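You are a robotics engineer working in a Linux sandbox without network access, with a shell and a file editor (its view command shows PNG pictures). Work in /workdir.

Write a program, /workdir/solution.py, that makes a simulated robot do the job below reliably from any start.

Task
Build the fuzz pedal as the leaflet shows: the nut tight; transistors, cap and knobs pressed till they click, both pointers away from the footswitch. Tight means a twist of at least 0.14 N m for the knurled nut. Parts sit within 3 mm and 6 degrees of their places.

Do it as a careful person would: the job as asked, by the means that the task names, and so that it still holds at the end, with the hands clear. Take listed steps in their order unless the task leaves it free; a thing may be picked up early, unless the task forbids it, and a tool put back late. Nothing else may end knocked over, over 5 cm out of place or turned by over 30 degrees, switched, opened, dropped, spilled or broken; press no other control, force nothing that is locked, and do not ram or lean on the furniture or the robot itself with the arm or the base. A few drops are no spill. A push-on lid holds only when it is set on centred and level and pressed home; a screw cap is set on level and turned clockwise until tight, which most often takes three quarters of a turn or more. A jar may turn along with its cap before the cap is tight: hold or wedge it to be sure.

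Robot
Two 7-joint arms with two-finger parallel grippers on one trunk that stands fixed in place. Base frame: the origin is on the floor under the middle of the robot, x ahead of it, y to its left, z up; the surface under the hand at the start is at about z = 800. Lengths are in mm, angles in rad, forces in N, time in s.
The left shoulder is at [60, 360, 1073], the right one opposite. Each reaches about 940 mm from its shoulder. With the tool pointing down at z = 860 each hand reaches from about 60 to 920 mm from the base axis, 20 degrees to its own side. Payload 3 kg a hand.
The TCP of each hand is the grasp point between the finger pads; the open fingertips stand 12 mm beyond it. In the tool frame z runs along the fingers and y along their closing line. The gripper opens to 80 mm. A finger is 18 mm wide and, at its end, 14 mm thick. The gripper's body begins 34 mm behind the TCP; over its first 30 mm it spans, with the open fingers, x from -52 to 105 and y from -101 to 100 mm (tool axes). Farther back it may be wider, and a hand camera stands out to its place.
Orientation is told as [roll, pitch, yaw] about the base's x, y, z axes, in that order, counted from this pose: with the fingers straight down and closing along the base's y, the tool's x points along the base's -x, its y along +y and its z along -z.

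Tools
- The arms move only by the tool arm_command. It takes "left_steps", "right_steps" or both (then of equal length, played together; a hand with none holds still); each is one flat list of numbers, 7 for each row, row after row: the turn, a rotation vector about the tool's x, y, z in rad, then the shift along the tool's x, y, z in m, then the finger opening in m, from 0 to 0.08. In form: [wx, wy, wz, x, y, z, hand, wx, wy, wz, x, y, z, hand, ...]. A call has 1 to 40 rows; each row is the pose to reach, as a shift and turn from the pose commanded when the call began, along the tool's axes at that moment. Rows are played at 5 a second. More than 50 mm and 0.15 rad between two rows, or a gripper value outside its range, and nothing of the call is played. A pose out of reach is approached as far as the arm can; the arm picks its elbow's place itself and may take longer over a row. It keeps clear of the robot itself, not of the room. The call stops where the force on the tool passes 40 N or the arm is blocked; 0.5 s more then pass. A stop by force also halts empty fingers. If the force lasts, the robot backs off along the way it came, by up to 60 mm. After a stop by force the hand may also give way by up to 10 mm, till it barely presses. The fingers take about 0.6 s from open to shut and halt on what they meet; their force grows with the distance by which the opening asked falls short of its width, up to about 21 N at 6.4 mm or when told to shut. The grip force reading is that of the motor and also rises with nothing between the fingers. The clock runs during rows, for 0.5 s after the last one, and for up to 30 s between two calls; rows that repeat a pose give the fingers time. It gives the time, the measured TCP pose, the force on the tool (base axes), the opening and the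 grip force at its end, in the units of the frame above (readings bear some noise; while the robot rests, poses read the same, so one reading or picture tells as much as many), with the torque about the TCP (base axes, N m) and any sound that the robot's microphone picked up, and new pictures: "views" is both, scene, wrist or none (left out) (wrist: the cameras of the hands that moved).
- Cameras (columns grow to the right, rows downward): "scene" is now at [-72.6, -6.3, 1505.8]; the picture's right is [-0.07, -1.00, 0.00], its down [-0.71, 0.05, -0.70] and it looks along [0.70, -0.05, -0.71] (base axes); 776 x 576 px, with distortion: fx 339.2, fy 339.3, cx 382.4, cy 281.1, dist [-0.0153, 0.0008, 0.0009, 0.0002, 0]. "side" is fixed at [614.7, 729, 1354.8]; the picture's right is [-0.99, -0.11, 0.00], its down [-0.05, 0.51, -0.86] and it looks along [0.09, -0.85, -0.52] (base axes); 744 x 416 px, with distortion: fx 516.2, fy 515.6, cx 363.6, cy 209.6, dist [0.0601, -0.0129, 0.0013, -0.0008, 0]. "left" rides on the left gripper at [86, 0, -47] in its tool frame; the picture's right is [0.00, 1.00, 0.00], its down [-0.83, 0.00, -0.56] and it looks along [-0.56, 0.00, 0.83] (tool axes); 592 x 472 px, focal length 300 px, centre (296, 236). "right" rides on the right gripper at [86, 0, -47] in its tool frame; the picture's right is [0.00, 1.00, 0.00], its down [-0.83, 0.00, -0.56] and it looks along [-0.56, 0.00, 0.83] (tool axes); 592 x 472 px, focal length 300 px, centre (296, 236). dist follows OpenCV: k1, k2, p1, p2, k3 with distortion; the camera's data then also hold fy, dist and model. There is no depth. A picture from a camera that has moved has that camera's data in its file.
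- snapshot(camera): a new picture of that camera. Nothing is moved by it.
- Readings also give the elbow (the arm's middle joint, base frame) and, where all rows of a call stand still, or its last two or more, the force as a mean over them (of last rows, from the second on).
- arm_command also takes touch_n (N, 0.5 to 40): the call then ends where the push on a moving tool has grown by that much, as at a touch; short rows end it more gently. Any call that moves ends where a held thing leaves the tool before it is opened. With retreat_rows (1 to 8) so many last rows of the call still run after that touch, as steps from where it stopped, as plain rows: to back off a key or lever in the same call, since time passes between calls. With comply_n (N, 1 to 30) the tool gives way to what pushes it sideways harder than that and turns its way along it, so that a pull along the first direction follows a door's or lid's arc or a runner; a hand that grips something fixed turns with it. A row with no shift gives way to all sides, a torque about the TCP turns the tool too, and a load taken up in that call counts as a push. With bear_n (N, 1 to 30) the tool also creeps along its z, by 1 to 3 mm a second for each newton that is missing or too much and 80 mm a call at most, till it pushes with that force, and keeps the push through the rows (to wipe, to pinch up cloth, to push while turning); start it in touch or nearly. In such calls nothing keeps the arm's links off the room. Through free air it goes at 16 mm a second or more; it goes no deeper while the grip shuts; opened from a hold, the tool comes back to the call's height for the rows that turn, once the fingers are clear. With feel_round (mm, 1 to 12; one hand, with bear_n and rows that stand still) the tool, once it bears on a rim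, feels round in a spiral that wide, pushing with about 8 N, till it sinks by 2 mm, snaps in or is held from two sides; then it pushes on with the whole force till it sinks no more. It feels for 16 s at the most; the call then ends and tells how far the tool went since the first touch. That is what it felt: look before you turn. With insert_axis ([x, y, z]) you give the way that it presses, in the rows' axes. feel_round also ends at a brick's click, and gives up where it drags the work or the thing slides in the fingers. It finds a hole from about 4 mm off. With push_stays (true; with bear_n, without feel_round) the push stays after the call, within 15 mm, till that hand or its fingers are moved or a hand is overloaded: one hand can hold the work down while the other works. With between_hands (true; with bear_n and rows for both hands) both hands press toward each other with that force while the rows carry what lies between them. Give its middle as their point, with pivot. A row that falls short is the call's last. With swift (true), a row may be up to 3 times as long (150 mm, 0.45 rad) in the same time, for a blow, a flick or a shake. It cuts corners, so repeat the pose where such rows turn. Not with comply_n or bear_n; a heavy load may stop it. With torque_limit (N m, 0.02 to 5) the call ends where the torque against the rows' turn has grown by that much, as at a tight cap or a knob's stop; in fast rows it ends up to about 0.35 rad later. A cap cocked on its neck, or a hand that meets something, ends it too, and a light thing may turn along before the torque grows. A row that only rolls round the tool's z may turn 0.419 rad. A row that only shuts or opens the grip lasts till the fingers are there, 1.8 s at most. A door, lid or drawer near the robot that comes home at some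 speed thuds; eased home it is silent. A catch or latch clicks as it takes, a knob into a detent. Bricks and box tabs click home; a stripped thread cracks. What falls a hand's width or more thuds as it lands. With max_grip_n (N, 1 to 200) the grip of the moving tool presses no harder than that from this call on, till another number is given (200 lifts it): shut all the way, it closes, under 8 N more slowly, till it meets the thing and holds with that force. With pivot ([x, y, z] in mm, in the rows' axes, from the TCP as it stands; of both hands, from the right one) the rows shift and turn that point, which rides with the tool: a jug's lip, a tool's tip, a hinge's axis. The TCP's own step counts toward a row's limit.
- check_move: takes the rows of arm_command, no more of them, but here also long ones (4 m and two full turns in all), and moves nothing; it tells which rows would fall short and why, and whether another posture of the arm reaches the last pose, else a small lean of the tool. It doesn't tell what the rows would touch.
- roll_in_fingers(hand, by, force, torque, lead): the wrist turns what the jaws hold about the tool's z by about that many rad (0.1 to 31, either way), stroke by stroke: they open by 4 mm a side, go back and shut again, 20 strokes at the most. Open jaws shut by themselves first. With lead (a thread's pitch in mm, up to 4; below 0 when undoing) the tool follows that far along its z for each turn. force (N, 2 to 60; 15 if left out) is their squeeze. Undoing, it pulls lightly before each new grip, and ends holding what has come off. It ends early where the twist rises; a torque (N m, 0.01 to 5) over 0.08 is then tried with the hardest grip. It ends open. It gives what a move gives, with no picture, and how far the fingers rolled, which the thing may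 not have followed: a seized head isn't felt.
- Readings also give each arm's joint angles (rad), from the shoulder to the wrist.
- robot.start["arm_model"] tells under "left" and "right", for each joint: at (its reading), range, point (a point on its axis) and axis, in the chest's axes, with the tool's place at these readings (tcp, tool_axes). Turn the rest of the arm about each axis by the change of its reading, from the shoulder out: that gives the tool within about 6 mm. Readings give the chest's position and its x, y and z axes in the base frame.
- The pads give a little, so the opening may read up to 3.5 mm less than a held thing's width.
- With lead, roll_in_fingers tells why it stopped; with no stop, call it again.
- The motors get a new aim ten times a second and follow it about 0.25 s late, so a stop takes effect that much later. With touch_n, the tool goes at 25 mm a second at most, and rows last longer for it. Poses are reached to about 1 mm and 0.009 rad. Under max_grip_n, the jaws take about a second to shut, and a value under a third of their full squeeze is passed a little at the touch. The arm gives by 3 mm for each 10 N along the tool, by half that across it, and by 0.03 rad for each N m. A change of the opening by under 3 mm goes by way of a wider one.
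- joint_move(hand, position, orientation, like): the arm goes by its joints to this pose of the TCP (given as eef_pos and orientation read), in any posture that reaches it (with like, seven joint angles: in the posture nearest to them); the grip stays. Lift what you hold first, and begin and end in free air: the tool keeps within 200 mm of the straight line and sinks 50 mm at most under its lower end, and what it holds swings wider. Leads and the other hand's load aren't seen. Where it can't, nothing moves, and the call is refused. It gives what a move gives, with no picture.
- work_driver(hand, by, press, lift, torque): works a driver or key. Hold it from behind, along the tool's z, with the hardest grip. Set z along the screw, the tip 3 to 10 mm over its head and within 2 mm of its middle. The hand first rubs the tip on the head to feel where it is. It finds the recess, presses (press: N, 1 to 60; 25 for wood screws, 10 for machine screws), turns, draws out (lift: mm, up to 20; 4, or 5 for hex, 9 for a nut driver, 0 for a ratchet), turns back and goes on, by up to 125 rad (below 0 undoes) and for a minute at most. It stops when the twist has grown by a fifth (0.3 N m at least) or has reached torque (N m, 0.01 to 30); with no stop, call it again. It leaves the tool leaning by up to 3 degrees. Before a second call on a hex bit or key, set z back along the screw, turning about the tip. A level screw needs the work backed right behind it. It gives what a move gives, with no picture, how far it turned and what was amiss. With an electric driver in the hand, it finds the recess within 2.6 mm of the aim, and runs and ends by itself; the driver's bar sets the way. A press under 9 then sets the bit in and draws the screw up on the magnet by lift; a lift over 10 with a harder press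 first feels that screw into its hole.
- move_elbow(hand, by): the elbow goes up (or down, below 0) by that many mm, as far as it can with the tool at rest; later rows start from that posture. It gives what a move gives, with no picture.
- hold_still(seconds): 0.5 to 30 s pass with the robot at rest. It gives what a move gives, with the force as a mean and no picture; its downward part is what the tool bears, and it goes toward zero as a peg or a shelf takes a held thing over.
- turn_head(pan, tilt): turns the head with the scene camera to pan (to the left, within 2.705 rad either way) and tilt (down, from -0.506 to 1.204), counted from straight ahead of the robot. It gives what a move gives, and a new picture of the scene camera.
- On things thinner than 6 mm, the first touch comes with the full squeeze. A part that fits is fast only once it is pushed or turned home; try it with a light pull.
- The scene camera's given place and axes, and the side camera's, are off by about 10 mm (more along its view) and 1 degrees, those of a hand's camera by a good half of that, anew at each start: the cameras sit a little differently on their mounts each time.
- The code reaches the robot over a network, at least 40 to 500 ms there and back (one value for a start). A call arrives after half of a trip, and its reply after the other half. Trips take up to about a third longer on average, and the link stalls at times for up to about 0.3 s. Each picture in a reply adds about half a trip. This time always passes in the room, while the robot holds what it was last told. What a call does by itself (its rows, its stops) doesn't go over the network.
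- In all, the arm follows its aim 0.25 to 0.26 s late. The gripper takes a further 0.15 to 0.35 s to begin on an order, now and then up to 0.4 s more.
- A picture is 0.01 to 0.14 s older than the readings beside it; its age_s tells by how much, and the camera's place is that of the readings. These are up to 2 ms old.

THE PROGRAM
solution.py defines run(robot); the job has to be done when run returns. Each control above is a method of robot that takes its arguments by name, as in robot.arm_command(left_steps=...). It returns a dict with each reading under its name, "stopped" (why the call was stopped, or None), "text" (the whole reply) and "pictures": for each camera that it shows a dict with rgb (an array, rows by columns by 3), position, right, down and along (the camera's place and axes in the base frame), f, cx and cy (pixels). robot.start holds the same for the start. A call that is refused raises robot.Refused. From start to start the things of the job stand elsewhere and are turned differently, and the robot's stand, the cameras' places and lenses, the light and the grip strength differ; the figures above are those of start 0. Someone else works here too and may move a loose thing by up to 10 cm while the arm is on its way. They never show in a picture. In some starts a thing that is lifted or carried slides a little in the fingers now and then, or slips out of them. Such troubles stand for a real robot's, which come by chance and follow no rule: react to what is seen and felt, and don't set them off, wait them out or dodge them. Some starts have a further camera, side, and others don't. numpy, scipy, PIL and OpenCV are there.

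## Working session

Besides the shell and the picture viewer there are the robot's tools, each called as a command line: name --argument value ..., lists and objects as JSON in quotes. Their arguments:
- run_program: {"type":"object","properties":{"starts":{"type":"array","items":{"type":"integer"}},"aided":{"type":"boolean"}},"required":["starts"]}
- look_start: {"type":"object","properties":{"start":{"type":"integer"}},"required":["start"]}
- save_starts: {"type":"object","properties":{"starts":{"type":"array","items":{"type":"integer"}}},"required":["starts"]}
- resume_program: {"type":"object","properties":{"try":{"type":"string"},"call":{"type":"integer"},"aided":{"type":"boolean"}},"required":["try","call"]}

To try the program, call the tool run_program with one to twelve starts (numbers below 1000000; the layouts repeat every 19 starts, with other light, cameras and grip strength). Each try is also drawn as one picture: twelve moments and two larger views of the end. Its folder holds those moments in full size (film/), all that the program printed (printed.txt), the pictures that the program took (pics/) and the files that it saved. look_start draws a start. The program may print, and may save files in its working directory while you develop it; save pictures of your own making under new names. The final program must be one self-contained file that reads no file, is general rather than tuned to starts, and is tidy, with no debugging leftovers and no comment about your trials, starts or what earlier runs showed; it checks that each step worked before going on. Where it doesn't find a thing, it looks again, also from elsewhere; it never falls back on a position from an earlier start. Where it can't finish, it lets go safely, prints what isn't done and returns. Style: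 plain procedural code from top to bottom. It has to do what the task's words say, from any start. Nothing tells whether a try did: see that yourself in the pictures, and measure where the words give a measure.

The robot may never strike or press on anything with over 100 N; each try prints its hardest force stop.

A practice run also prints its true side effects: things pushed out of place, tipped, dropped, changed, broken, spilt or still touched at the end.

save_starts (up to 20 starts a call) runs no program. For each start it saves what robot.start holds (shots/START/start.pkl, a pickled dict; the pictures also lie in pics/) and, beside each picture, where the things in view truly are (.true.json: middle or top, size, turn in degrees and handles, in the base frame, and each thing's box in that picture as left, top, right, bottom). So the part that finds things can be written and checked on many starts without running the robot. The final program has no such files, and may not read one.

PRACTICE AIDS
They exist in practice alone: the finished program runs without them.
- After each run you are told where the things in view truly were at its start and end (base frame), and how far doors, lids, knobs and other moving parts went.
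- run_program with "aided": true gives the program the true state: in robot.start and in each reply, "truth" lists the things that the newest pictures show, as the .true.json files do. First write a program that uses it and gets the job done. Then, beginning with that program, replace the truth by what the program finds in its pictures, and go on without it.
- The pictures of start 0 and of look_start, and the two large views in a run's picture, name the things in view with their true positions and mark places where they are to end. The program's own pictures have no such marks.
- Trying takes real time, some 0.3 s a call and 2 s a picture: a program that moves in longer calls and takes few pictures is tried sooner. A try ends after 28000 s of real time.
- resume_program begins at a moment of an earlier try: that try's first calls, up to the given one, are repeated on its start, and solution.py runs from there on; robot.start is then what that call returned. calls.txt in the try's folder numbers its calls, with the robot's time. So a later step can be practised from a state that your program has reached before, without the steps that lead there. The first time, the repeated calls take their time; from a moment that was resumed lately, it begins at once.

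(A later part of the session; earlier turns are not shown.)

```bash
cd /workdir; ls; ls src dev; wc -l src/*.py; cat dev/mk.sh; cat dev/dbg.py
```

```text
dev
pics
runs
shots
solution.py
src
start0
dev:
all.png
ba.py
cache
dbg.py
lib0.py
list.py
m.png
m1.png
m2.png
main_data.py
main_x.py
meas.py
mk.sh
mont.py
o1.txt
o2.txt
off.py
src_ctx5
t_arm.py
t_cal.py
t_cl.py
t_close.py
t_col.py
t_dep.py
t_dims.py
t_far.py
t_find.py
t_fit.py
t_hard.py
t_ik.py
t_leaf.py
t_map.py
t_map2.py
t_plan.py
t_show.py
t_spot.py
t_v.py
t_why.py
t_why2.py

src:
10_arm.py
20_space.py
30_survey.py
40_models.py
50_fit.py
60_find.py
65_track.py
70_grasp.py
  209 src/10_arm.py
  174 src/20_space.py
  160 src/30_survey.py
   96 src/40_models.py
  144 src/50_fit.py
  179 src/60_find.py
  118 src/65_track.py
  161 src/70_grasp.py
 1241 total
#!/bin/bash
cd /workdir; cat src/[0-8]*.py dev/dbg.py "${@:-src/90_main.py}" > solution.py; python3 -c "import ast;ast.parse(open('solution.py').read())"


import pickle, time, os
KIND={'pedal base':'base','fuzz circuit board':'board','pedal cover':'cover','nine volt battery':'battery','germanium transistor':'transistor','knurled nut':'nut','footswitch cap':'cap','pointer knob':'knob'}
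_T0=time.time(); _N=[0]
def log(*a):
    with open('log.txt','a') as f: print(int(state['reading']['time_s']),*a,file=f)
def dump(kind,**k):
    _N[0]+=1
    def slim(x):
        if isinstance(x,list): return [slim(y) for y in x]
        if isinstance(x,dict) and 'rgb' in x: return {**{a:b for a,b in x.items() if a not in('rgb','layer','features')},'jpg':cv2.imencode('.jpg',x['rgb'][:,:,::-1],[1,97])[1]}
        return x
    st={a:b for a,b in state.items() if a not in('near','wide','reading','clutter','doubts','solid')}
    st['clutter']=np.uint16(state['clutter'][::2,::2]*10); st['reading']={a:b for a,b in state['reading'].items() if a!='pictures'}
    import gzip
    with gzip.open(f"d{_N[0]:03d}_{kind}_{k.get('name','').replace(' ','')}.pkl",'wb',1) as f: pickle.dump({'state':st,**{a:slim(b) for a,b in k.items()}},f)
    log('   dump',_N[0],kind,'real',int(time.time()-_T0))
def truth(name):
    t=state['reading'].get('truth')
    if not t: return ''
    t=[x for x in (t['things'] if isinstance(t,dict) else t) if KIND.get(x['name'],'#') in name]
    if not t: return 'TRUE unseen'
    c=middle_of(name) if name in state['parts'] else np.zeros(3); x=min(t,key=lambda x:np.linalg.norm(c-x['centre']))
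    return f"TRUE {x['centre']} y{x['yaw']:.0f} t{x['tilt']}"
```

```bash
cd /workdir; cat src/0*.py src/10_arm.py src/20_space.py
```

```text
"""Builds the fuzz pedal of the leaflet. Lengths are in mm, poses are 4 x 4 matrices in the base frame."""
import itertools

import cv2
import numpy as np
from scipy import ndimage
from scipy.optimize import least_squares
from scipy.spatial import ConvexHull
from scipy.spatial.transform import Rotation

HANDS = ('left', 'right')
SIDE = {'left': 1.0, 'right': -1.0}
UP = np.array([0.0, 0.0, 1.0])
TABLE_Z = 800.0
MAT_Z = 812.0

state = {}


# ---------------------------------------------------------------- geometry

def unit(v):
    return v / np.maximum(np.linalg.norm(v, axis=-1, keepdims=True), 1e-9)


def pose_of(position=(0, 0, 0), turn=(0, 0, 0)):
    """Pose from a position and a rotation vector; either may be a list of them."""
    position, turn = np.broadcast_arrays(np.asarray(position, float), np.asarray(turn, float))
    pose = np.tile(np.eye(4), position.shape[:-1] + (1, 1))
    pose[..., :3, :3] = Rotation.from_rotvec(turn.reshape(-1, 3).copy()).as_matrix().reshape(position.shape + (3,))
    pose[..., :3, 3] = position
    return pose


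def spin(angle):
    return pose_of(turn=np.multiply.outer(angle, UP))


def pitch(angle):
    return pose_of(turn=np.multiply.outer(angle, [0.0, 1.0, 0.0]))


def raised(pose, height):
    return pose_of(np.multiply.outer(height, UP)) @ pose


def inverse(pose):
    return np.linalg.inv(pose)


def apply(pose, points):
    return np.asarray(points, float) @ np.swapaxes(pose[..., :3, :3], -1, -2) + pose[..., None, :3, 3]


def turn_of(pose):
    return Rotation.from_matrix(pose[..., :3, :3]).as_rotvec()


def heading(vector):
    return np.arctan2(vector[..., 1], vector[..., 0])


def angle_between(a, b):
    return np.arccos(np.clip(np.sum(unit(a) * unit(b), -1), -1, 1))


def wrapped(angle):
    return (angle + np.pi) % (2 * np.pi) - np.pi


def box_points(xs, ys, zs, step):
    """Points on the faces of a box."""
    axes = [np.linspace(a, b, int(np.ceil(abs(b - a) / step)) + 1) for a, b in (xs, ys, zs)]
    points = np.stack(np.meshgrid(*axes), -1).reshape(-1, 3)
    return points[((points == points.min(0)) | (points == points.max(0))).any(1)]


def ring_points(radius, z, count):
    angles = np.arange(count) * 2 * np.pi / count
    return np.c_[radius * np.cos(angles), radius * np.sin(angles), np.full(count, z)]


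# ---------------------------------------------------------------- the arms

DOWN = pitch(np.pi)
CAMERA_TILT = 0.5973
CAMERA_MOUNT = pose_of((86, 0, -47)) @ pitch(-CAMERA_TILT) @ spin(np.pi / 2)
REST_JOINTS = np.array([0.0, 0.2, 0.0, 1.8, 0.0, 1.1, -0.785])
TIP = 12.5


def take_reading(reply):
    state['reading'].update(reply)
    state['sounds'] += [line[6:].strip() for line in reply['text'].split('\n') if line.startswith('heard:')]
    for hand, (name, load) in state['held'].items():
        state['parts'][name] = tool_pose(hand) @ load
    return reply


def tool_pose(hand):
    reading = state['reading']
    turn = Rotation.from_euler('xyz', reading[hand + '_orientation']).as_rotvec()
    return pose_of(reading[hand + '_eef_pos'], turn) @ DOWN


def joints(hand):
    return np.array(state['reading'][hand + '_joint angles'], float)


def width(hand):
    return state['reading'][hand + '_gripper_width']


def other_hand(hand):
    return HANDS[hand == 'left']


def forward(hand, angles):
    """Tool poses, joint axes and joint points for rows of joint angles."""
    arm = state['arms'][hand]
    moved = np.tile(state['chest'], (len(angles), 1, 1))
    axes, points = [], []
    for i in range(7):
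        axis, point = unit(np.array(arm['axis'][i])), np.array(arm['point'][i])
        axes.append(moved[:, :3, :3] @ axis)
        points.append(apply(moved, [point])[:, 0])
        turned = pose_of(point, np.outer(angles[:, i] - arm['at'][i], axis))
        moved = moved @ turned @ pose_of(-point)
    tool = pose_of(arm['tcp'], Rotation.from_matrix(np.transpose(arm['tool_axes'])).as_rotvec())
    return moved @ tool, np.stack(axes, 1), np.stack(points, 1)


def solve_joints(hand, poses):
    """Joint angles for tool poses, and whether each is reached well inside the joint ranges."""
    low, high = np.transpose(state['arms'][hand]['range'])
    angles = np.tile(REST_JOINTS, (len(poses), 1))
    for step in range(22):
        tools, axes, points = forward(hand, angles)
        error = np.c_[(poses[:, :3, 3] - tools[:, :3, 3]) / 400, turn_of(poses @ inverse(tools))]
        if step == 0:
            angles[:, 6] += np.sum(error[:, 3:] * axes[:, 6], 1)
            continue
        rates = np.concatenate([np.cross(axes, tools[:, None, :3, 3] - points) / 400, axes], 2)
        jacobian = np.swapaxes(rates, 1, 2)
        pull = (REST_JOINTS - angles) * [0.3, 0, 0.3, 0, 0.1, 0, 0] * (step < 16)
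        wanted = error[..., None] - jacobian @ pull[..., None]
        change = pull + (rates @ np.linalg.solve(jacobian @ rates + 0.002 * np.eye(6), wanted))[..., 0]
        angles += change / np.maximum(1, np.abs(change).max(1, keepdims=True) / 0.5)
        angles[:, 3] = np.maximum(angles[:, 3], 0.55)
    angles[:, 6] = REST_JOINTS[6] + wrapped(angles[:, 6] - REST_JOINTS[6])
    inside = ((angles > low + 0.12) & (angles < high - 0.12)).all(1) & (angles[:, 3] > 0.72)
    return angles, inside & (np.abs(error).max(1) < 0.004)


def line(start, goal, step=45.0, turn_step=0.13):
    """Poses along the straight line from start (left out) to goal."""
    shift, turn = goal[:3, 3] - start[:3, 3], turn_of(goal @ inverse(start))
    count = int(max(1, np.ceil(np.linalg.norm(shift) / step), np.ceil(np.linalg.norm(turn) / turn_step)))
    share = np.arange(1, count + 1)[:, None] / count
    return list(pose_of(start[:3, 3] + share * shift, share * turn) @ pose_of(turn=turn_of(start)))


def follow(robot, hand, poses, opening=None, **options):
    """Plays the poses as rows. Returns why the arm stopped early, or None."""
    if opening is not None:
        state['opening'][hand] = float(np.clip(opening, 0, 80))
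    origin = tool_pose(hand)
    for first in range(0, len(poses), 40):
        batch = np.array(poses[first:first + 40])
        steps = inverse(origin) @ batch
        rows = np.c_[turn_of(steps), steps[:, :3, 3] / 1000, np.full(len(steps), state['opening'][hand] / 1000)]
        reply = take_reading(robot.arm_command(**{hand + '_steps': rows.ravel().tolist()}, **options))
        if reply['stopped']:
            return reply['stopped']
        origin = batch[-1]
    return None


def move(robot, hand, goal, step=45.0, opening=None, **options):
    return follow(robot, hand, line(tool_pose(hand), goal, step), opening, **options)


def set_opening(robot, hand, opening, **options):
    follow(robot, hand, [tool_pose(hand)], opening, **options)


def miss(hand, goal):
    """How far the tool is from a pose, with a turn counted at 50 mm from the TCP."""
    offset = inverse(goal) @ tool_pose(hand)
    return np.linalg.norm(offset[:3, 3]) + 50 * np.linalg.norm(turn_of(offset))


def settle(robot, hand, goal, step=4.0, force=4.0):
    """Goes to a pose carefully and corrects the arm's play. Returns why it stopped early, or None."""
    for _ in range(4):
        stopped = move(robot, hand, goal, step, touch_n=force)
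        if stopped or miss(hand, goal) < 0.6:
            break
    return stopped


def start_state(robot):
    start = robot.start
    chest = pose_of(start['chest position'], Rotation.from_matrix(np.transpose(start['chest axes'])).as_rotvec())
    state.clear()
    state.update(arms=start['arm_model'], chest=chest, reading={}, sounds=[], held={}, parts={}, fitted=['base'], doubts=[],
                 clutter=np.zeros(MAP_SIZE, np.float32), tint={hand: MAT_TINT for hand in HANDS},
                 opening={hand: 80.0 for hand in HANDS}, correction={hand: np.eye(4) for hand in HANDS})
    take_reading(start)


# ---------------------------------------------------------------- free space

MAP_CORNER = np.array([250.0, -750.0])
MAP_SIZE = (900, 1500)
HIGH_Z = 1080.0
TALL_Z = 875.0
CARRYING_Z = 885.0
PARKED = {hand: pose_of((340, 440 * SIDE[hand], 1150)) @ DOWN for hand in HANDS}
BODY_POINTS = np.vstack([
    box_points((-18, 18), (-104, 104), (-60, -34), 12), box_points((-23, 23), (-104, 104), (-110, -70), 20),
    box_points((-52, -27), (-18, 18), (-81, -44), 12), box_points((75, 110), (-14, 14), (-82, -48), 12),
    box_points((30, 75), (-14, 14), (-100, -80), 15), box_points((-25, 25), (45, 95), (-160, -115), 17)]
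    + [ring_points(48, z, 16) for z in (-110, -140, -170, -200)])
SWAYS = pose_of(turn=[(0, 0, 0), (0.3, 0, 0), (-0.3, 0, 0), (0, 0, 0.7), (0, 0, -0.7)])
FOREARM = ((0, 0), (0, 70), (0.15, 65), (0.3, 50), (0.45, 25), (0.6, 0), (0.8, 0))
BALL_POINTS = np.vstack([ring_points(1, 0, 16), ring_points(0.8, -0.6, 12), ring_points(0.4, -0.92, 6)])


def disc(radius):
    return cv2.getStructuringElement(cv2.MORPH_ELLIPSE, (2 * radius + 1, 2 * radius + 1))


def cells(points):
    index = np.clip((points[..., :2] - MAP_CORNER + 0.5).astype(int), 0, np.subtract(MAP_SIZE, 1))
    return index[..., 0], index[..., 1]


def set_heights(heights):
    """Keeps a map of what stands on the bench, widened a little for the fingers and more for the hand."""
    heights = heights.astype(np.float32)
    state['near'] = cv2.dilate(heights, disc(2))
    state['wide'] = cv2.dilate(heights, disc(9)) + 3


def finger_points(shut, opened):
    """The room that the fingers take between two openings."""
    finger = np.vstack([box_points((-9, 9), (shut / 2 + 1, opened / 2 + 14.5), (-4.5, TIP), 3.5),
                        box_points((-10.5, 10.5), (shut / 2 + 7, opened / 2 + 26), (-34, -4.5), 5.5)])
    return np.vstack([finger, finger * [1, -1, 1]])


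def room_under(points, heights):
    return (points[..., 2] - heights[cells(points)]).min(-1)


def hand_room(poses, shut, opened):
    """Free height under the gripper in each pose; below zero it would touch."""
    return np.minimum(room_under(apply(poses, finger_points(shut, opened)), state['near']),
                      room_under(apply(poses, BODY_POINTS), state['wide']))


def arm_room(hand, angles):
    """Free height under the wrist and forearm for rows of joint angles."""
    _, axes, points = forward(hand, angles)
    wrist, elbow = points[:, 5], points[:, 3]
    middles = np.stack([points[:, 6], (wrist + points[:, 6]) / 2]
                       + [wrist + share * (elbow - wrist) + bulge * axes[:, 5] for share, bulge in FOREARM], 1)
    return room_under((middles[:, :, None] + 60 * BALL_POINTS).reshape(len(angles), -1, 3), state['wide'])


def load_room(hand, poses):
    """Free height under what the hand holds."""
    if hand not in state['held']:
        return np.full(len(poses), np.inf)
    name, load = state['held'][hand]
    return room_under(apply(poses @ load, shape_of(name)['edges'][::4, 0]), state['wide'])


def usable(hand, poses):
    """Joint angles for the poses, and whether the arm reaches each without touching anything."""
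    angles, reached = solve_joints(hand, poses)
    return angles, reached & (arm_room(hand, angles) > 0)


def travel(robot, hand, goal, opening=None):
    """Goes up, over everything in the way, and down to the goal. Tells whether the hand got there."""
    other = other_hand(hand)
    if goal is not PARKED[hand] and other not in state['held'] and miss(other, PARKED[other]) > 40:
        travel(robot, other, PARKED[other])
    here = tool_pose(hand)
    lowest = max(min(here[2, 3], goal[2, 3]), CARRYING_Z * (miss(hand, goal) > 70))
    routes = []
    for level in np.arange(lowest, max(lowest, here[2, 3], goal[2, 3], HIGH_Z + 90) + 1, 20.0):
        ends = np.array([raised(pose, max(level - pose[2, 3], 0)) for pose in (here, goal)])
        angles, reached = solve_joints(hand, ends)
        angles[0, 6] = joints(hand)[6] + wrapped(angles[0, 6] - joints(hand)[6])
        count = int(np.abs(angles[1] - angles[0]).sum() / 0.04) + 2
        between = np.linspace(angles[0], angles[1], count)
        poses = forward(hand, between)[0]
        room = np.min([hand_room(poses, 0, 80) - 15, load_room(hand, poses) - 15, arm_room(hand, between)])
        routes.append((room, ends, poses, angles[1]))
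        if room > 0:
            break
    _, ends, poses, posture = max(routes, key=lambda route: route[0])
    rows = line(here, ends[0]) if ends[0, 2, 3] > here[2, 3] + 1 else [here]
    for pose, after in zip(poses[1:-1], list(poses[2:-1]) + [ends[1]]):
        if len(line(rows[-1], after)) > 1:
            rows += line(rows[-1], pose)
    rows += line(rows[-1], ends[1]) + (line(ends[1], goal) if ends[1, 2, 3] > goal[2, 3] + 1 else [])
    stopped = follow(robot, hand, rows + [goal], opening)
    if not stopped and miss(hand, goal) > 3:
        move(robot, hand, goal)
    if stopped or miss(hand, goal) > 3: log('  travel', hand, stopped, round(miss(hand, goal), 1), goal[:3, 3].round(), joints(hand).round(2), posture.round(2))  #DBG
    return miss(hand, goal) < 4


def viewing_pose(target, distance, yaw, slant):
    """Tool poses whose camera looks at the target along the heading yaw, slant away from straight down."""
    camera = pose_of(target) @ spin(yaw) @ pitch(-np.asarray(slant)) @ DOWN @ spin(np.pi / 2)
    return camera @ pose_of(np.multiply.outer(distance, -UP)) @ inverse(CAMERA_MOUNT)


def photo(robot, hand):
    picture = take_reading(robot.snapshot(camera=hand))['pictures'][hand]
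    axes = Rotation.from_matrix(np.c_[picture['right'], picture['down'], picture['along']])
    lens = np.array([[picture['f'], 0, picture['cx'] - 0.5], [0, picture['f'], picture['cy'] - 0.5], [0, 0, 1]])
    fingers = [tool_pose(each) @ spin(turn) @ pose_of((0, width(each) / 2, 0)) for each in HANDS for turn in (0, np.pi)]
    return {'rgb': np.ascontiguousarray(picture['rgb']), 'hand': hand, 'lens': lens, 'opening': width(hand),
            'given': pose_of(picture['position'], axes.as_rotvec()), 'fingers': fingers}


def stereo_pair(robot, hand, middles, distances):
    """Two pictures taken side by side, from the first of these viewpoints that the arm can use."""
    poses = np.array([middles @ pose_of(np.outer(np.minimum(distances, 240) * share, (0, 1, 0))) for share in (-0.11, 0.11)])
    for first in range(0, len(middles), 60):
        flat = poses[:, first:first + 60].reshape(-1, 4, 4)
        good = (usable(hand, flat)[1] & (hand_room(flat, 0, 80) > 12)).reshape(2, -1).all(0)
        if good.any():
            chosen = first + np.argmax(good)
            pair = [dict(photo(robot, hand), nearest=0.55 * min(distances[chosen], 245))
                    for pose in poses[:, chosen] if travel(robot, hand, pose, 80)]
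            return [pair] if len(pair) == 2 else []
    return []


def overview(robot):
    """Stereo pairs of the bench from above all that may stand on it."""
    set_heights(np.full(MAP_SIZE, HIGH_Z - 12))
    for hand in HANDS:
        here = tool_pose(hand)
        move(robot, hand, raised(here, max(HIGH_Z + 50 - here[2, 3], 1)))
    yaws, slants = np.array(list(itertools.product((0, -0.3, 0.3, -0.6, 0.6, -1, 1), (0, 0.15, 0.3)))).T
    pairs = []
    for hand in HANDS:
        for y, yaw, slant in ((260, 0.7, 0.55), (40, -1.0, 0.3), (120, -2.6, 0.05)):
            distances = (HIGH_Z + 130 - MAT_Z) / np.cos(slant + slants)
            middles = viewing_pose((700, SIDE[hand] * y, MAT_Z), distances, SIDE[hand] * yaw + yaws, slant + slants)
            pairs += stereo_pair(robot, hand, middles, distances)
    return pairs


def look(robot, target, distance, name=None):
    """Two stereo pairs of a point from different sides, with as little as possible in the line of sight."""
    yaws, slants, distances, sway = np.array(list(itertools.product(
        np.arange(20) * np.pi / 10, (0.15, 0.4, 0.62, 0.85), distance * np.array([1, 1.2, 1.5, 2]), range(len(SWAYS))))).T
    middles = viewing_pose(target, distances, yaws, slants) @ CAMERA_MOUNT @ SWAYS[sway.astype(int)] @ inverse(CAMERA_MOUNT)
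    rays = unit((middles @ CAMERA_MOUNT)[:, :3, 3] - target)
    sight = target + ring_points(6, 0, 4)[:, None] + rays[:, None, None] * np.arange(4.0, distance, 4)[:, None]
    update_heights(without=name)
    hidden = (sight[..., 2] < state['near'][cells(sight)]).any(2).mean(1)
    update_heights()
    cost = 2 * hidden + 2 * distances / distance + np.abs(slants - 0.55) + 0.25 * (sway > 0)
    pairs = []
    for hand in sorted(HANDS, key=lambda hand: -SIDE[hand] * target[1]):
        for _ in range(2 - len(pairs)):
            order = np.argsort(cost + 0.08 * np.linalg.norm(turn_of(middles @ inverse(tool_pose(hand))), axis=1))
            taken = stereo_pair(robot, hand, middles[order], distances[order])
            for first, second in taken:
                used = (first['given'][:3, 3] + second['given'][:3, 3]) / 2 - target
                cost = cost + 2 * np.maximum(0.9 - angle_between(rays, used), 0)
            pairs += taken
    return pairscat: 'src/0*.py': No such file or directory
```

```bash
cd /workdir; cat src/30_survey.py src/40_models.py src/50_fit.py
```

```text
# ---------------------------------------------------------------- cameras and the bench

def camera(view):
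    return view['given'] @ state['correction'][view['hand']]


def project(view, points):
    local = apply(inverse(camera(view)), points)
    return (local / np.maximum(local[..., 2:], 1.0) @ view['lens'].T)[..., :2]


def open_pixels(view):
    """Mask of the pixels that the hand's own fingers leave free."""
    mask = np.full(view['rgb'].shape[:2], 255, np.uint8)
    half = view['opening'] / 2
    boxes = (((-9, 9), (half, half + 15), (-5.5, TIP)), ((-11, 11), (half + 6, half + 28), (-45, -4.5)))
    for box, mirror in itertools.product(boxes, (1, -1)):
        corners = apply(view['given'] @ inverse(CAMERA_MOUNT), box_points(*box, 99) * [1, mirror, 1])
        cv2.fillConvexPoly(mask, cv2.convexHull(project(view, corners).round().astype(np.int32)), 0)
    return cv2.erode(mask, disc(2), borderValue=0)


def flatten(view, image, plane, size, step):
    """The image as it lies on a plane: rows run along the plane's x, columns along its y."""
    local = inverse(camera(view)) @ plane
    warp = view['lens'] @ np.c_[local[:3, 1] * step, local[:3, 0] * step, local[:3, 3]]
    return cv2.warpPerspective(image, warp, size[::-1], flags=cv2.WARP_INVERSE_MAP | cv2.INTER_LINEAR)


def calibrate(views):
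    """Finds how each camera sits on its mount, from features that several pictures share."""
    plane, step = pose_of((450, -480, MAT_Z)), 0.9
    sift = cv2.SIFT_create(nfeatures=900, contrastThreshold=0.02)
    for view in views:
        if 'features' not in view:
            grey = flatten(view, cv2.cvtColor(view['rgb'], cv2.COLOR_RGB2GRAY), plane, (680, 1070), step)
            mask = cv2.erode(flatten(view, open_pixels(view), plane, (680, 1070), step), disc(8))
            spots, words = sift.detectAndCompute(grey, mask)
            places = apply(plane, np.reshape([(s.pt[1] - 0.25, s.pt[0] - 0.25, 0) for s in spots], (-1, 3)) * step)
            view['features'] = places, unit(apply(inverse(camera(view)), places)), words
    matches = []
    for (i, first), (j, second) in itertools.combinations(enumerate(views), 2):
        (places, rays, words), (places2, rays2, words2) = first['features'], second['features']
        if min(len(places), len(places2)) > 10:
            matches += [(i, j, *rays[a.queryIdx], *rays2[a.trainIdx]) for a, b in cv2.BFMatcher().knnMatch(words, words2, k=2)
                        if a.distance < 0.7 * b.distance and np.linalg.norm(places[a.queryIdx] - places2[a.trainIdx]) < 60]
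    matches = np.reshape(matches, (-1, 8))
    i, j = matches[:, :2].astype(int).T
    given = np.array([view['given'] for view in views])
    which = [HANDS.index(view['hand']) for view in views]

    def corrections(x):
        return pose_of(x.reshape(2, 6)[:, :3], x.reshape(2, 6)[:, 3:] / 500)

    def residuals(x):
        cameras = given @ corrections(x)[which]
        a = (cameras[i, :3, :3] @ matches[:, 2:5, None])[..., 0]
        b = (cameras[j, :3, :3] @ matches[:, 5:8, None])[..., 0]
        base = cameras[j, :3, 3] - cameras[i, :3, 3]
        scale = np.sqrt(np.sum(np.cross(base, a) ** 2 + np.cross(base, b) ** 2, 1)) + 1e-6
        return np.r_[300 * np.sum(np.cross(a, b) * base, 1) / scale, 0.03 * x]

    x = np.zeros(12)
    for spread in (4, 1, 0.3):
        x = least_squares(residuals, x, loss='cauchy', f_scale=spread, max_nfev=15).x
    state['correction'] = dict(zip(HANDS, corrections(x)))


def depth_points(pair):
    """Points on the surfaces that both pictures of a stereo pair show."""
    first, second = (camera(view) for view in pair)
    across = second[:3, 3] - first[:3, 3]
    baseline = np.linalg.norm(across)
    down = unit(np.cross(first[:3, 2], across))
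    axes = pose_of(first[:3, 3], Rotation.from_matrix(np.c_[across / baseline, down, np.cross(across / baseline, down)]).as_rotvec())
    lens, (rows, columns), reach = pair[0]['lens'], pair[0]['rgb'].shape[:2], 128
    images, masks = [], []
    for view in pair:
        warp = view['lens'] @ camera(view)[:3, :3].T @ axes[:3, :3] @ inverse(lens) @ [[1, 0, -reach], [0, 1, 0], [0, 0, 1]]
        flags = cv2.WARP_INVERSE_MAP | cv2.INTER_LINEAR
        image = np.log(cv2.GaussianBlur(view['rgb'].astype(np.float32), (0, 0), 0.7) + 12)
        images.append(cv2.warpPerspective(np.clip((image - 2.5) * 82, 0, 255).astype(np.uint8), warp, (columns + reach, rows), flags=flags))
        masks.append(cv2.warpPerspective(cv2.erode(open_pixels(view), disc(5)), warp, (columns + reach, rows), flags=flags) > 250)
    matcher = cv2.StereoSGBM_create(0, reach, 5, P1=600, P2=4000, disp12MaxDiff=1, uniquenessRatio=12, speckleWindowSize=120,
                                    speckleRange=1, mode=cv2.STEREO_SGBM_MODE_HH)
    shift = matcher.compute(*images) / 16
    v, u = np.nonzero((shift > 4) & masks[0])
    seen = masks[1][v, np.maximum(u - shift[v, u].astype(int), 0)]
    v, u = v[seen], u[seen]
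    rays = np.c_[u - reach, v, np.ones(len(u))] @ inverse(lens).T
    return apply(axes, rays * (lens[0, 0] * baseline / shift[v, u])[:, None])


def sensed_layer(pair):
    """Height map of one stereo pair in cells of 2 mm, a little low where it is unsure; 0 where it shows nothing."""
    if 'layer' not in pair[0]:
        points, eye = depth_points(pair), camera(pair[0])[:3, 3]
        distance = np.linalg.norm(points - eye, axis=1)
        layer = np.zeros(np.floor_divide(MAP_SIZE, 2), np.float32)
        lowered = np.where(distance > pair[0]['nearest'], points[:, 2] - (distance / 190) ** 2, 0)
        np.maximum.at(layer, tuple(index // 2 for index in cells(points)), lowered)
        pair[0]['layer'] = cv2.morphologyEx(layer, cv2.MORPH_CLOSE, disc(1))
    return pair[0]['layer']


def modelled_heights(names):
    heights = np.full(MAP_SIZE, TABLE_Z, np.float32)
    for name in names:
        model, pose = shape_of(name), state['parts'][name]
        rows, columns = cells(apply(pose, model['corners']))
        index = np.mgrid[rows.min():rows.max() + 1, columns.min():columns.max() + 1].reshape(2, -1)
        starts = np.c_[index.T + MAP_CORNER, np.full(index.shape[1], TABLE_Z + 200)]
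        tops = TABLE_Z + 200 * (1 - first_hit(model, pose, starts, starts - 200 * UP))
        heights[tuple(index)] = np.maximum(heights[tuple(index)], tops)
    return heights


def update_heights(without=None):
    """Renews the map from the clutter and the known parts that no hand holds."""
    names = set(state['parts']) - {without} - {name for name, _ in state['held'].values()}
    set_heights(np.maximum(modelled_heights(names), state['clutter']))


def bare_ground(views, places):
    """Which places on the ground show the colour of the bare mat or bench in at least two pictures."""
    votes = np.zeros(places.shape[:2])
    for view in views:
        pixels = project(view, places)
        near = (sample(open_pixels(view), pixels)[..., 0] > 250) & (np.linalg.norm(places - camera(view)[:3, 3], axis=2) < 380)
        colours = sample(view['rgb'], pixels)[near]
        votes[near] += likeness(colours, view['hand'], 'wood') + likeness(colours, view['hand'], 'teal') * (places[near, 2] > TABLE_Z) > 0.6
    return votes >= 2


def note_clutter(pairs, around=None):
    """Maps what the stereo pairs show besides the known parts, everywhere or around one point.

    A height counts where two pairs agree or one shows a broad patch, unless the bare ground is seen there."""
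    ranked = np.sort([sensed_layer(pair) for pair in pairs], 0)
    broad = cv2.morphologyEx(ranked[-1], cv2.MORPH_OPEN, disc(5))
    heights = cv2.medianBlur(np.maximum(ranked[-2], np.where(broad > TALL_Z, broad, 0)), 3)
    heights[[0, -1]] = heights[:, [0, -1]] = 0
    closed = cv2.morphologyEx(heights, cv2.MORPH_CLOSE, disc(12))
    heights = np.where((closed > TALL_Z) & (heights == 0), closed, heights)
    places = np.dstack([2 * np.moveaxis(np.indices(heights.shape), 0, 2) + MAP_CORNER + 0.5, heights])
    places[..., 2] = ground_under(places)
    known = state['clutter'][::2, ::2]
    renewed = (heights > 0) & (known < TALL_Z)
    if around is not None:
        renewed &= np.linalg.norm(places[..., :2] - around[:2], axis=2) < 60
    heights = np.where(renewed, heights, known)
    low = heights < np.where(places[..., 2] > TABLE_Z, TALL_Z, TABLE_Z + 25)
    modelled = cv2.dilate(modelled_heights(set(state['parts']) - {'mat'}), disc(4))[::2, ::2]
    heights[(low & bare_ground(sum(pairs, []), places)) | (heights < places[..., 2] + 3.5)] = 0
    heights[(modelled > TABLE_Z) & (heights < TALL_Z + 10)] = 0
    heights = np.where(low, cv2.morphologyEx(heights, cv2.MORPH_OPEN, disc(1)), heights)
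    state['clutter'] = np.kron(heights, np.ones((2, 2), np.float32))
    update_heights()


# ---------------------------------------------------------------- shapes of the kit

def lathe(colour, profile, x=0.0, y=0.0):
    """A round convex solid from (diameter, height) pairs."""
    return colour, np.vstack([ring_points(diameter / 2, z, 24) for diameter, z in profile]) + [x, y, 0]


def drum(colour, diameter, bottom, top, x=0.0, y=0.0):
    return lathe(colour, ((diameter, bottom), (diameter, top)), x, y)


def block(colour, xs, ys, zs):
    return colour, np.array(list(itertools.product(xs, ys, zs)), float)


def shape(solids, spacing):
    """Bounding planes, edge pieces and surface points of a set of convex solids."""
    planes, edges, skin, colours = [], [], [], []
    random = np.random.default_rng(0)
    for colour, corners in solids:
        hull = ConvexHull(corners)
        normals = hull.equations[:, :3]
        planes.append(np.unique(hull.equations.round(5), axis=0))
        for face, k in itertools.product(range(len(normals)), range(3)):
            other = hull.neighbors[face, k]
            if other > face and normals[face] @ normals[other] < 0.9999:
                a, b = corners[np.delete(hull.simplices[face], k)]
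                count = int(np.linalg.norm(b - a) / spacing) + 1
                edges += [(a + (b - a) * (i + 0.5) / count, (b - a) / count, normals[face], normals[other]) for i in range(count)]
        triangles = corners[hull.simplices]
        areas = np.cumsum(np.linalg.norm(np.cross(*np.swapaxes(triangles[:, 1:] - triangles[:, :1], 0, 1)), axis=1) / 2)
        for face in np.searchsorted(areas, np.arange(spacing ** 2, areas[-1], 2 * spacing ** 2)):
            skin.append((random.dirichlet((1, 1, 1)) @ triangles[face], normals[face]))
            colours.append(colour)
    corners = np.vstack([corners for _, corners in solids])
    return {'solids': solids, 'planes': np.vstack(planes), 'firsts': np.cumsum([0] + [len(p) for p in planes[:-1]]),
            'edges': np.array(edges), 'skin': np.array(skin), 'colours': np.array(colours), 'spacing': spacing,
            'corners': corners, 'middle': (corners.min(0) + corners.max(0)) / 2, 'size': np.ptp(corners, axis=0)}


def knob_solids(colour, pointer):
    return [drum(colour, 22.6, 0, 2.8), lathe(colour, ((20.4, 1), (19.2, 16.3))),
            block(pointer, (1, 11), (-0.8, 0.8), (16.7, 16.9)), drum('black', 6.4, -0.08, 0.5)]


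SWITCH_X, CRADLE_X, BOARD_X = -60.0, -28.0, 32.5
SOCKET_X, POT_X, PAIR_Y = -15.5, 21.5, (14.4, -14.4)
SHAPES = {
    'mat': shape([block('wood', (-100, 100), (-260, 260), (-12, 0)), block('teal', (-89, 89), (-249, 249), (-1, 0.08))], 12),
    'base': shape([block('steel', (-78, 78), (-30, 30), (6.6, 7.2)), block('black', (-60, 60), (-12, 12), (0, 7)),
                   block('blue', (-68.8, -51.2), (-8.8, 8.8), (7, 38.3)),
                   drum('steel', 12, 37, 52, SWITCH_X), lathe('steel', ((6, 51), (6, 65), (2.7, 68)), SWITCH_X),
                   block('black', (-41.2, -13.3), (-24.3, 24.3), (7, 7.7))]
                  + [block('black', (x - 1.2, x + 1.2), (-20, 20), (7, 13)) for x in (-43.7, -12.3)]
                  + [drum('brass', 7.8, 7, 13.2, x, y) for x, y in ((2, 0), (35, 0), (58, 17), (58, -17))]
                  + [lathe('brass', ((4, 13), (4, 19.7), (1.5, 21.5)), x) for x in (2, 35)], 3.0),
    'board': shape([block('green', (-37.6, 37.6), (-24.1, 24.1), (0, 1))]
                   + [drum('black', 5.3, 0.5, 1.08, x) for x in (-30.6, 2.5)]
                   + [solid for y in PAIR_Y for solid in (
                       drum('cream', 12.3, 0.5, 8, SOCKET_X, y), drum('black', 4.9, 7, 8.08, SOCKET_X, y),
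                       drum('steel', 16.7, 0.5, 12.7, POT_X, y), drum('brass', 7, 12, 15, POT_X, y),
                       lathe('steel', ((6.1, 14), (6.1, 36.5), (2.5, 40)), POT_X, y))], 2.5),
    'cover': shape([block('orange', (-77, 77), (-29, 29), (0, 33.7)), drum('black', 13.1, 33, 33.78, SWITCH_X)]
                   + [drum('black', 7.6, 33, 33.78, BOARD_X + POT_X, y) for y in PAIR_Y], 3.5),
    'battery': shape([block('black', (-23.8, 21.3), (-12.7, 12.7), (0, 15.6)), block('yellow', (8, 21.4), (-12.8, 12.8), (15.5, 15.9))]
                     + [block('steel', (21, 24.5), (y - 3, y + 3), (6, 11)) for y in (-6.4, 6.4)], 2.0),
    'transistor': shape([lathe('brass', ((2.5, 0), (4.2, 1), (4.2, 6))), drum('steel', 11.2, 5.6, 6.2), drum('steel', 9.2, 6, 16)], 1.0),
    'nut': shape([drum('brass', 22.2, 0, 9.6), drum('black', 12.5, -0.08, 9.68)], 1.5),
    'cap': shape([lathe('grey', ((22.1, 0), (22.1, 9.2), (19.8, 11.1), (8, 12.7))), drum('black', 6.4, -0.08, 1)], 1.5),
    'cream knob': shape(knob_solids('cream', 'black'), 1.5),
    'blue knob': shape(knob_solids('blue', 'cream'), 1.5)}


def first_hit(model, pose, starts, ends):
    """The share of each line from start to end at which it enters the model; 1 where it doesn't."""
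    planes = (model['planes'] @ inverse(pose)).astype(np.float32)
    start, end = (np.asarray(points, np.float32) @ planes[:, :3].T + (planes[:, 3] + 0.03) for points in (starts, ends))
    entering = start - end > 1e-4
    crossing = start / np.where(entering, start - end, np.minimum(start - end, -1e-4))
    enters = np.maximum.reduceat(np.where(entering, crossing, 0), model['firsts'], 1)
    leaves = np.minimum.reduceat(np.where(entering, 1, crossing), model['firsts'], 1)
    return np.where(enters < leaves, enters, 1).min(1)


def shape_of(name):
    return SHAPES[name.rstrip(' 12')]


def middle_of(name, pose=None):
    return apply(state['parts'][name] if pose is None else pose, [shape_of(name)['middle']])[..., 0, :]


def tilt_of(pose):
    return angle_between(pose[..., :3, 2], UP)


# ---------------------------------------------------------------- fitting shapes to pictures

FINGER = shape([block('black', (-9.5, 9.5), (-0.3, 15.5), (-5, TIP + 0.5)), block('black', (-11, 11), (6, 28), (-60, -4.5))], 50)
SLIDING = (99, 99, 0.01, 1e-4, 1e-4, 9)
MAT_TINT = np.array([4.14, -0.21, 0.05])
# Against the mat: log brightness and its spread, the two ends of a range of (log r/g, log b/g), and its width.
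COLOURS = {'teal': (0, 0.35, (0, 0), (0.05, 0), 0.055), 'wood': (0.5, 0.6, (0.38, -0.32), (0.56, -0.56), 0.06),
           'steel': (0.5, 0.7, (0.2, -0.04), (0.3, -0.18), 0.05), 'grey': (-0.25, 0.45, (0.21, -0.05), (0.3, -0.17), 0.05),
           'black': (-0.8, 0.55, (0.22, -0.03), (0.35, -0.25), 0.08), 'cream': (0.9, 0.5, (0.24, -0.17), (0.32, -0.33), 0.04),
           'blue': (0, 0.7, (0, 0.25), (-0.55, 0.55), 0.12), 'green': (0.2, 0.45, (0, -0.28), (-0.7, -0.68), 0.08),
           'orange': (0.4, 0.55, (0.68, -0.6), (0.88, -1.35), 0.08), 'brass': (0.2, 0.7, (0.4, -0.62), (0.58, -1.15), 0.07),
           'yellow': (0.9, 0.35, (0.33, -0.55), (0.42, -1.7), 0.06)}


def sample(image, pixels):
    pixels = np.asarray(pixels, np.float32)
    flat = pixels.reshape(len(pixels), -1, 2)
    return cv2.remap(image, flat, None, cv2.INTER_LINEAR, borderMode=cv2.BORDER_REPLICATE).reshape(pixels.shape[:-1] + (-1,))


def tones(rgb):
    red, green, blue = np.moveaxis(np.log(rgb.astype(np.float32) + 6), -1, 0)
    return np.stack([green, red - green, blue - green], -1)


def likeness(rgb, hand, colour):
    """How surely each pixel has this colour and not that of the wood or the mat, from 0 to 1."""
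    tone = tones(rgb) - state['tint'][hand].astype(np.float32)
    fits = {}
    for name in {colour, 'wood', 'teal'}:
        level, spread, first, last, breadth = COLOURS[name]
        span, chroma = np.float32(np.subtract(last, first)), tone[..., 1:] - np.float32(first)
        off = chroma - np.clip(chroma @ span / (span @ span), 0, 1)[..., None] * span
        fits[name] = np.exp(-0.5 * (((tone[..., 0] - level) / spread) ** 2 + (off[..., 0] ** 2 + off[..., 1] ** 2) / breadth ** 2))
    return fits[colour] / (sum(fits.values()) + 0.04)


def in_sight(view, points, name):
    """Which points lie in the picture with neither a finger nor another part in front of them."""
    eye, pixels = camera(view)[:3, 3], project(view, points)
    shown = ((pixels > 3) & (pixels < np.array(view['rgb'].shape[1::-1]) - 4)).all(1)
    screens = [(shape_of(other), pose) for other, pose in state['parts'].items() if other != name]
    rays = unit(points - eye)
    for model, pose in screens + [(FINGER, pose) for pose in view['fingers']]:
        middle = pose[:3, :3] @ model['middle'] + pose[:3, 3] - eye
        behind = shown & (middle @ middle - (rays @ middle) ** 2 < model['size'] @ model['size'] / 4)
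        if behind.any():
            shown[behind] = first_hit(model, pose, [eye], points[behind] + 0.6 * UP) == 1
    return shown


def outline(model, eye):
    """The model's edges as an eye in its own frame sees them: points, directions and lengths."""
    point, piece, first, second = np.swapaxes(model['edges'], 0, 1)
    ray = eye - point
    faces = (np.einsum('ij,ij->i', first, ray) > 0) * 1 + (np.einsum('ij,ij->i', second, ray) > 0)
    keep = np.flatnonzero((faces == 1) | ((faces == 2) & (np.einsum('ij,ij->i', first, second) < 0.5)))
    keep = keep[first_hit(model, np.eye(4), [eye], point[keep]) == 1]
    along = np.sum(piece[keep] * unit(ray[keep]), 1)
    lengths = np.sqrt(np.maximum(np.sum(piece[keep] ** 2, 1) - along ** 2, 0))
    return point[keep], piece[keep], lengths * np.where(faces[keep] == 1, 1, 0.7)


def surface(model, eye):
    """The model's surface as an eye in its own frame sees it: points, colours and areas."""
    point, normal = np.swapaxes(model['skin'], 0, 1)
    facing = np.einsum('ij,ij->i', normal, unit(eye - point))
    keep = np.flatnonzero(facing > 0.15)
    keep = keep[first_hit(model, np.eye(4), [eye], point[keep]) == 1]
    return point[keep], model['colours'][keep], facing[keep] * 2 * model['spacing'] ** 2


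def eye_in(pose, view):
    return pose[:3, :3].T @ (camera(view)[:3, 3] - pose[:3, 3])


def shown_edges(view, name, pose):
    points, pieces, lengths = outline(shape_of(name), eye_in(pose, view))
    shown = in_sight(view, apply(pose, points), name)
    return points[shown], pieces[shown], lengths[shown]


def nearest_edges(view, pose, points, pieces, reach):
    """For each edge piece: its normal in the picture, how far along it the best edge lies, and how clear that is (0 to 1)."""
    pixels = project(view, apply(pose, points))
    along = unit(project(view, apply(pose, points + 0.1 * pieces)) - pixels)
    normals = along[:, ::-1] * [1, -1]
    count = int(np.ceil(4 * reach)) + 3
    steps = 0.5 * np.arange(-count, count + 1)
    spots = pixels[:, None, None] + steps[:, None, None] * normals[:, None, None] + along[:, None, None] * [[-1], [0], [1]]
    profile = sample(view['rgb'], spots).mean(2)
    slope = np.linalg.norm(profile[:, 3:] - profile[:, :-3], axis=2)
    before, middle, after = slope[:, :-2], slope[:, 1:-1], slope[:, 2:]
    steps = steps[2:-3] + 0.25 + np.clip(0.25 * (after - before) / np.maximum(2 * middle - before - after, 1e-3), -0.25, 0.25)
    clearness = middle / (middle + 6 + 0.15 * profile.mean((1, 2))[:, None]) * (middle >= np.maximum(before, after))
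    best = np.arange(len(steps)), np.argmax(clearness ** 2 * np.exp(-0.5 * (steps / reach) ** 2), 1)
    return normals, steps[best], clearness[best]


def refine(name, start, views, reaches=(2.5, 1.5, 1, 0.7), spreads=(99,) * 6, axes=np.eye(4)):
    """Moves the part's model till its edges lie on those of the pictures.

    The six spreads (shifts and turns along the given axes) hold it near its starting pose."""
    pose, frame = start, axes.copy()
    for reach in reaches:
        edges = [shown_edges(view, name, pose) for view in views]
        for _ in range(2):
            frame[:3, 3] = middle_of(name, pose)
            back = np.r_[(middle_of(name, start) - frame[:3, 3]) @ frame[:3, :3], turn_of(start @ inverse(pose)) @ frame[:3, :3]]
            rows, errors = [np.diag([0.3] * 3 + [3.0] * 3), np.diag(np.divide(1, spreads))], [np.zeros(6), back / spreads]
            for view, (points, pieces, lengths) in zip(views, edges):
                if len(points) > 4:
                    normals, distances, clearness = nearest_edges(view, pose, points, pieces, reach)
                    placed = apply(pose, points)
                    nudged = project(view, placed + 0.1 * frame[:3, :3].T[:, None]) - project(view, placed)
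                    pulls = 10 * np.sum(nudged * normals, 2).T
                    weights = np.sqrt(lengths) * clearness / (1 + (distances / reach) ** 2)
                    rows.append(np.c_[pulls, np.cross(apply(inverse(frame), placed), pulls)] * weights[:, None])
                    errors.append(distances * weights)
            step = np.linalg.lstsq(np.vstack(rows), np.concatenate(errors), rcond=None)[0]
            pose = frame @ pose_of(step[:3], step[3:]) @ inverse(frame) @ pose
    return pose


def agreement(name, pose, views):
    """How well the pictures bear out the part at this pose: the share of its edges that they show,
    the share of its surface that has the right colour, and the weight of all this evidence."""
    model = shape_of(name)
    edges, areas = np.array([0, 5.0]), {colour: np.array([0, 1.0]) for colour in set(model['colours'])}
    for view in views:
        points, pieces, lengths = shown_edges(view, name, pose)
        if len(points) > 4:
            _, distances, clearness = nearest_edges(view, pose, points, pieces, 0.8)
            edges += [np.minimum(2 * clearness, 1) * np.exp(-0.5 * (distances / 0.7) ** 2) @ lengths, lengths.sum()]
        points, colours, patches = surface(model, eye_in(pose, view))
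        shown = in_sight(view, apply(pose, points), name)
        for colour in set(colours[shown]):
            these = shown & (colours == colour)
            found = likeness(sample(view['rgb'], project(view, apply(pose, points[these]))), view['hand'], colour)
            areas[colour] += [found @ patches[these], patches[these].sum()]
    area = sum(areas.values())
    return edges[0] / edges[1], area[0] / area[1], edges @ [1, -0.45] + area @ [1, -0.3] / (2 * model['spacing'])
```

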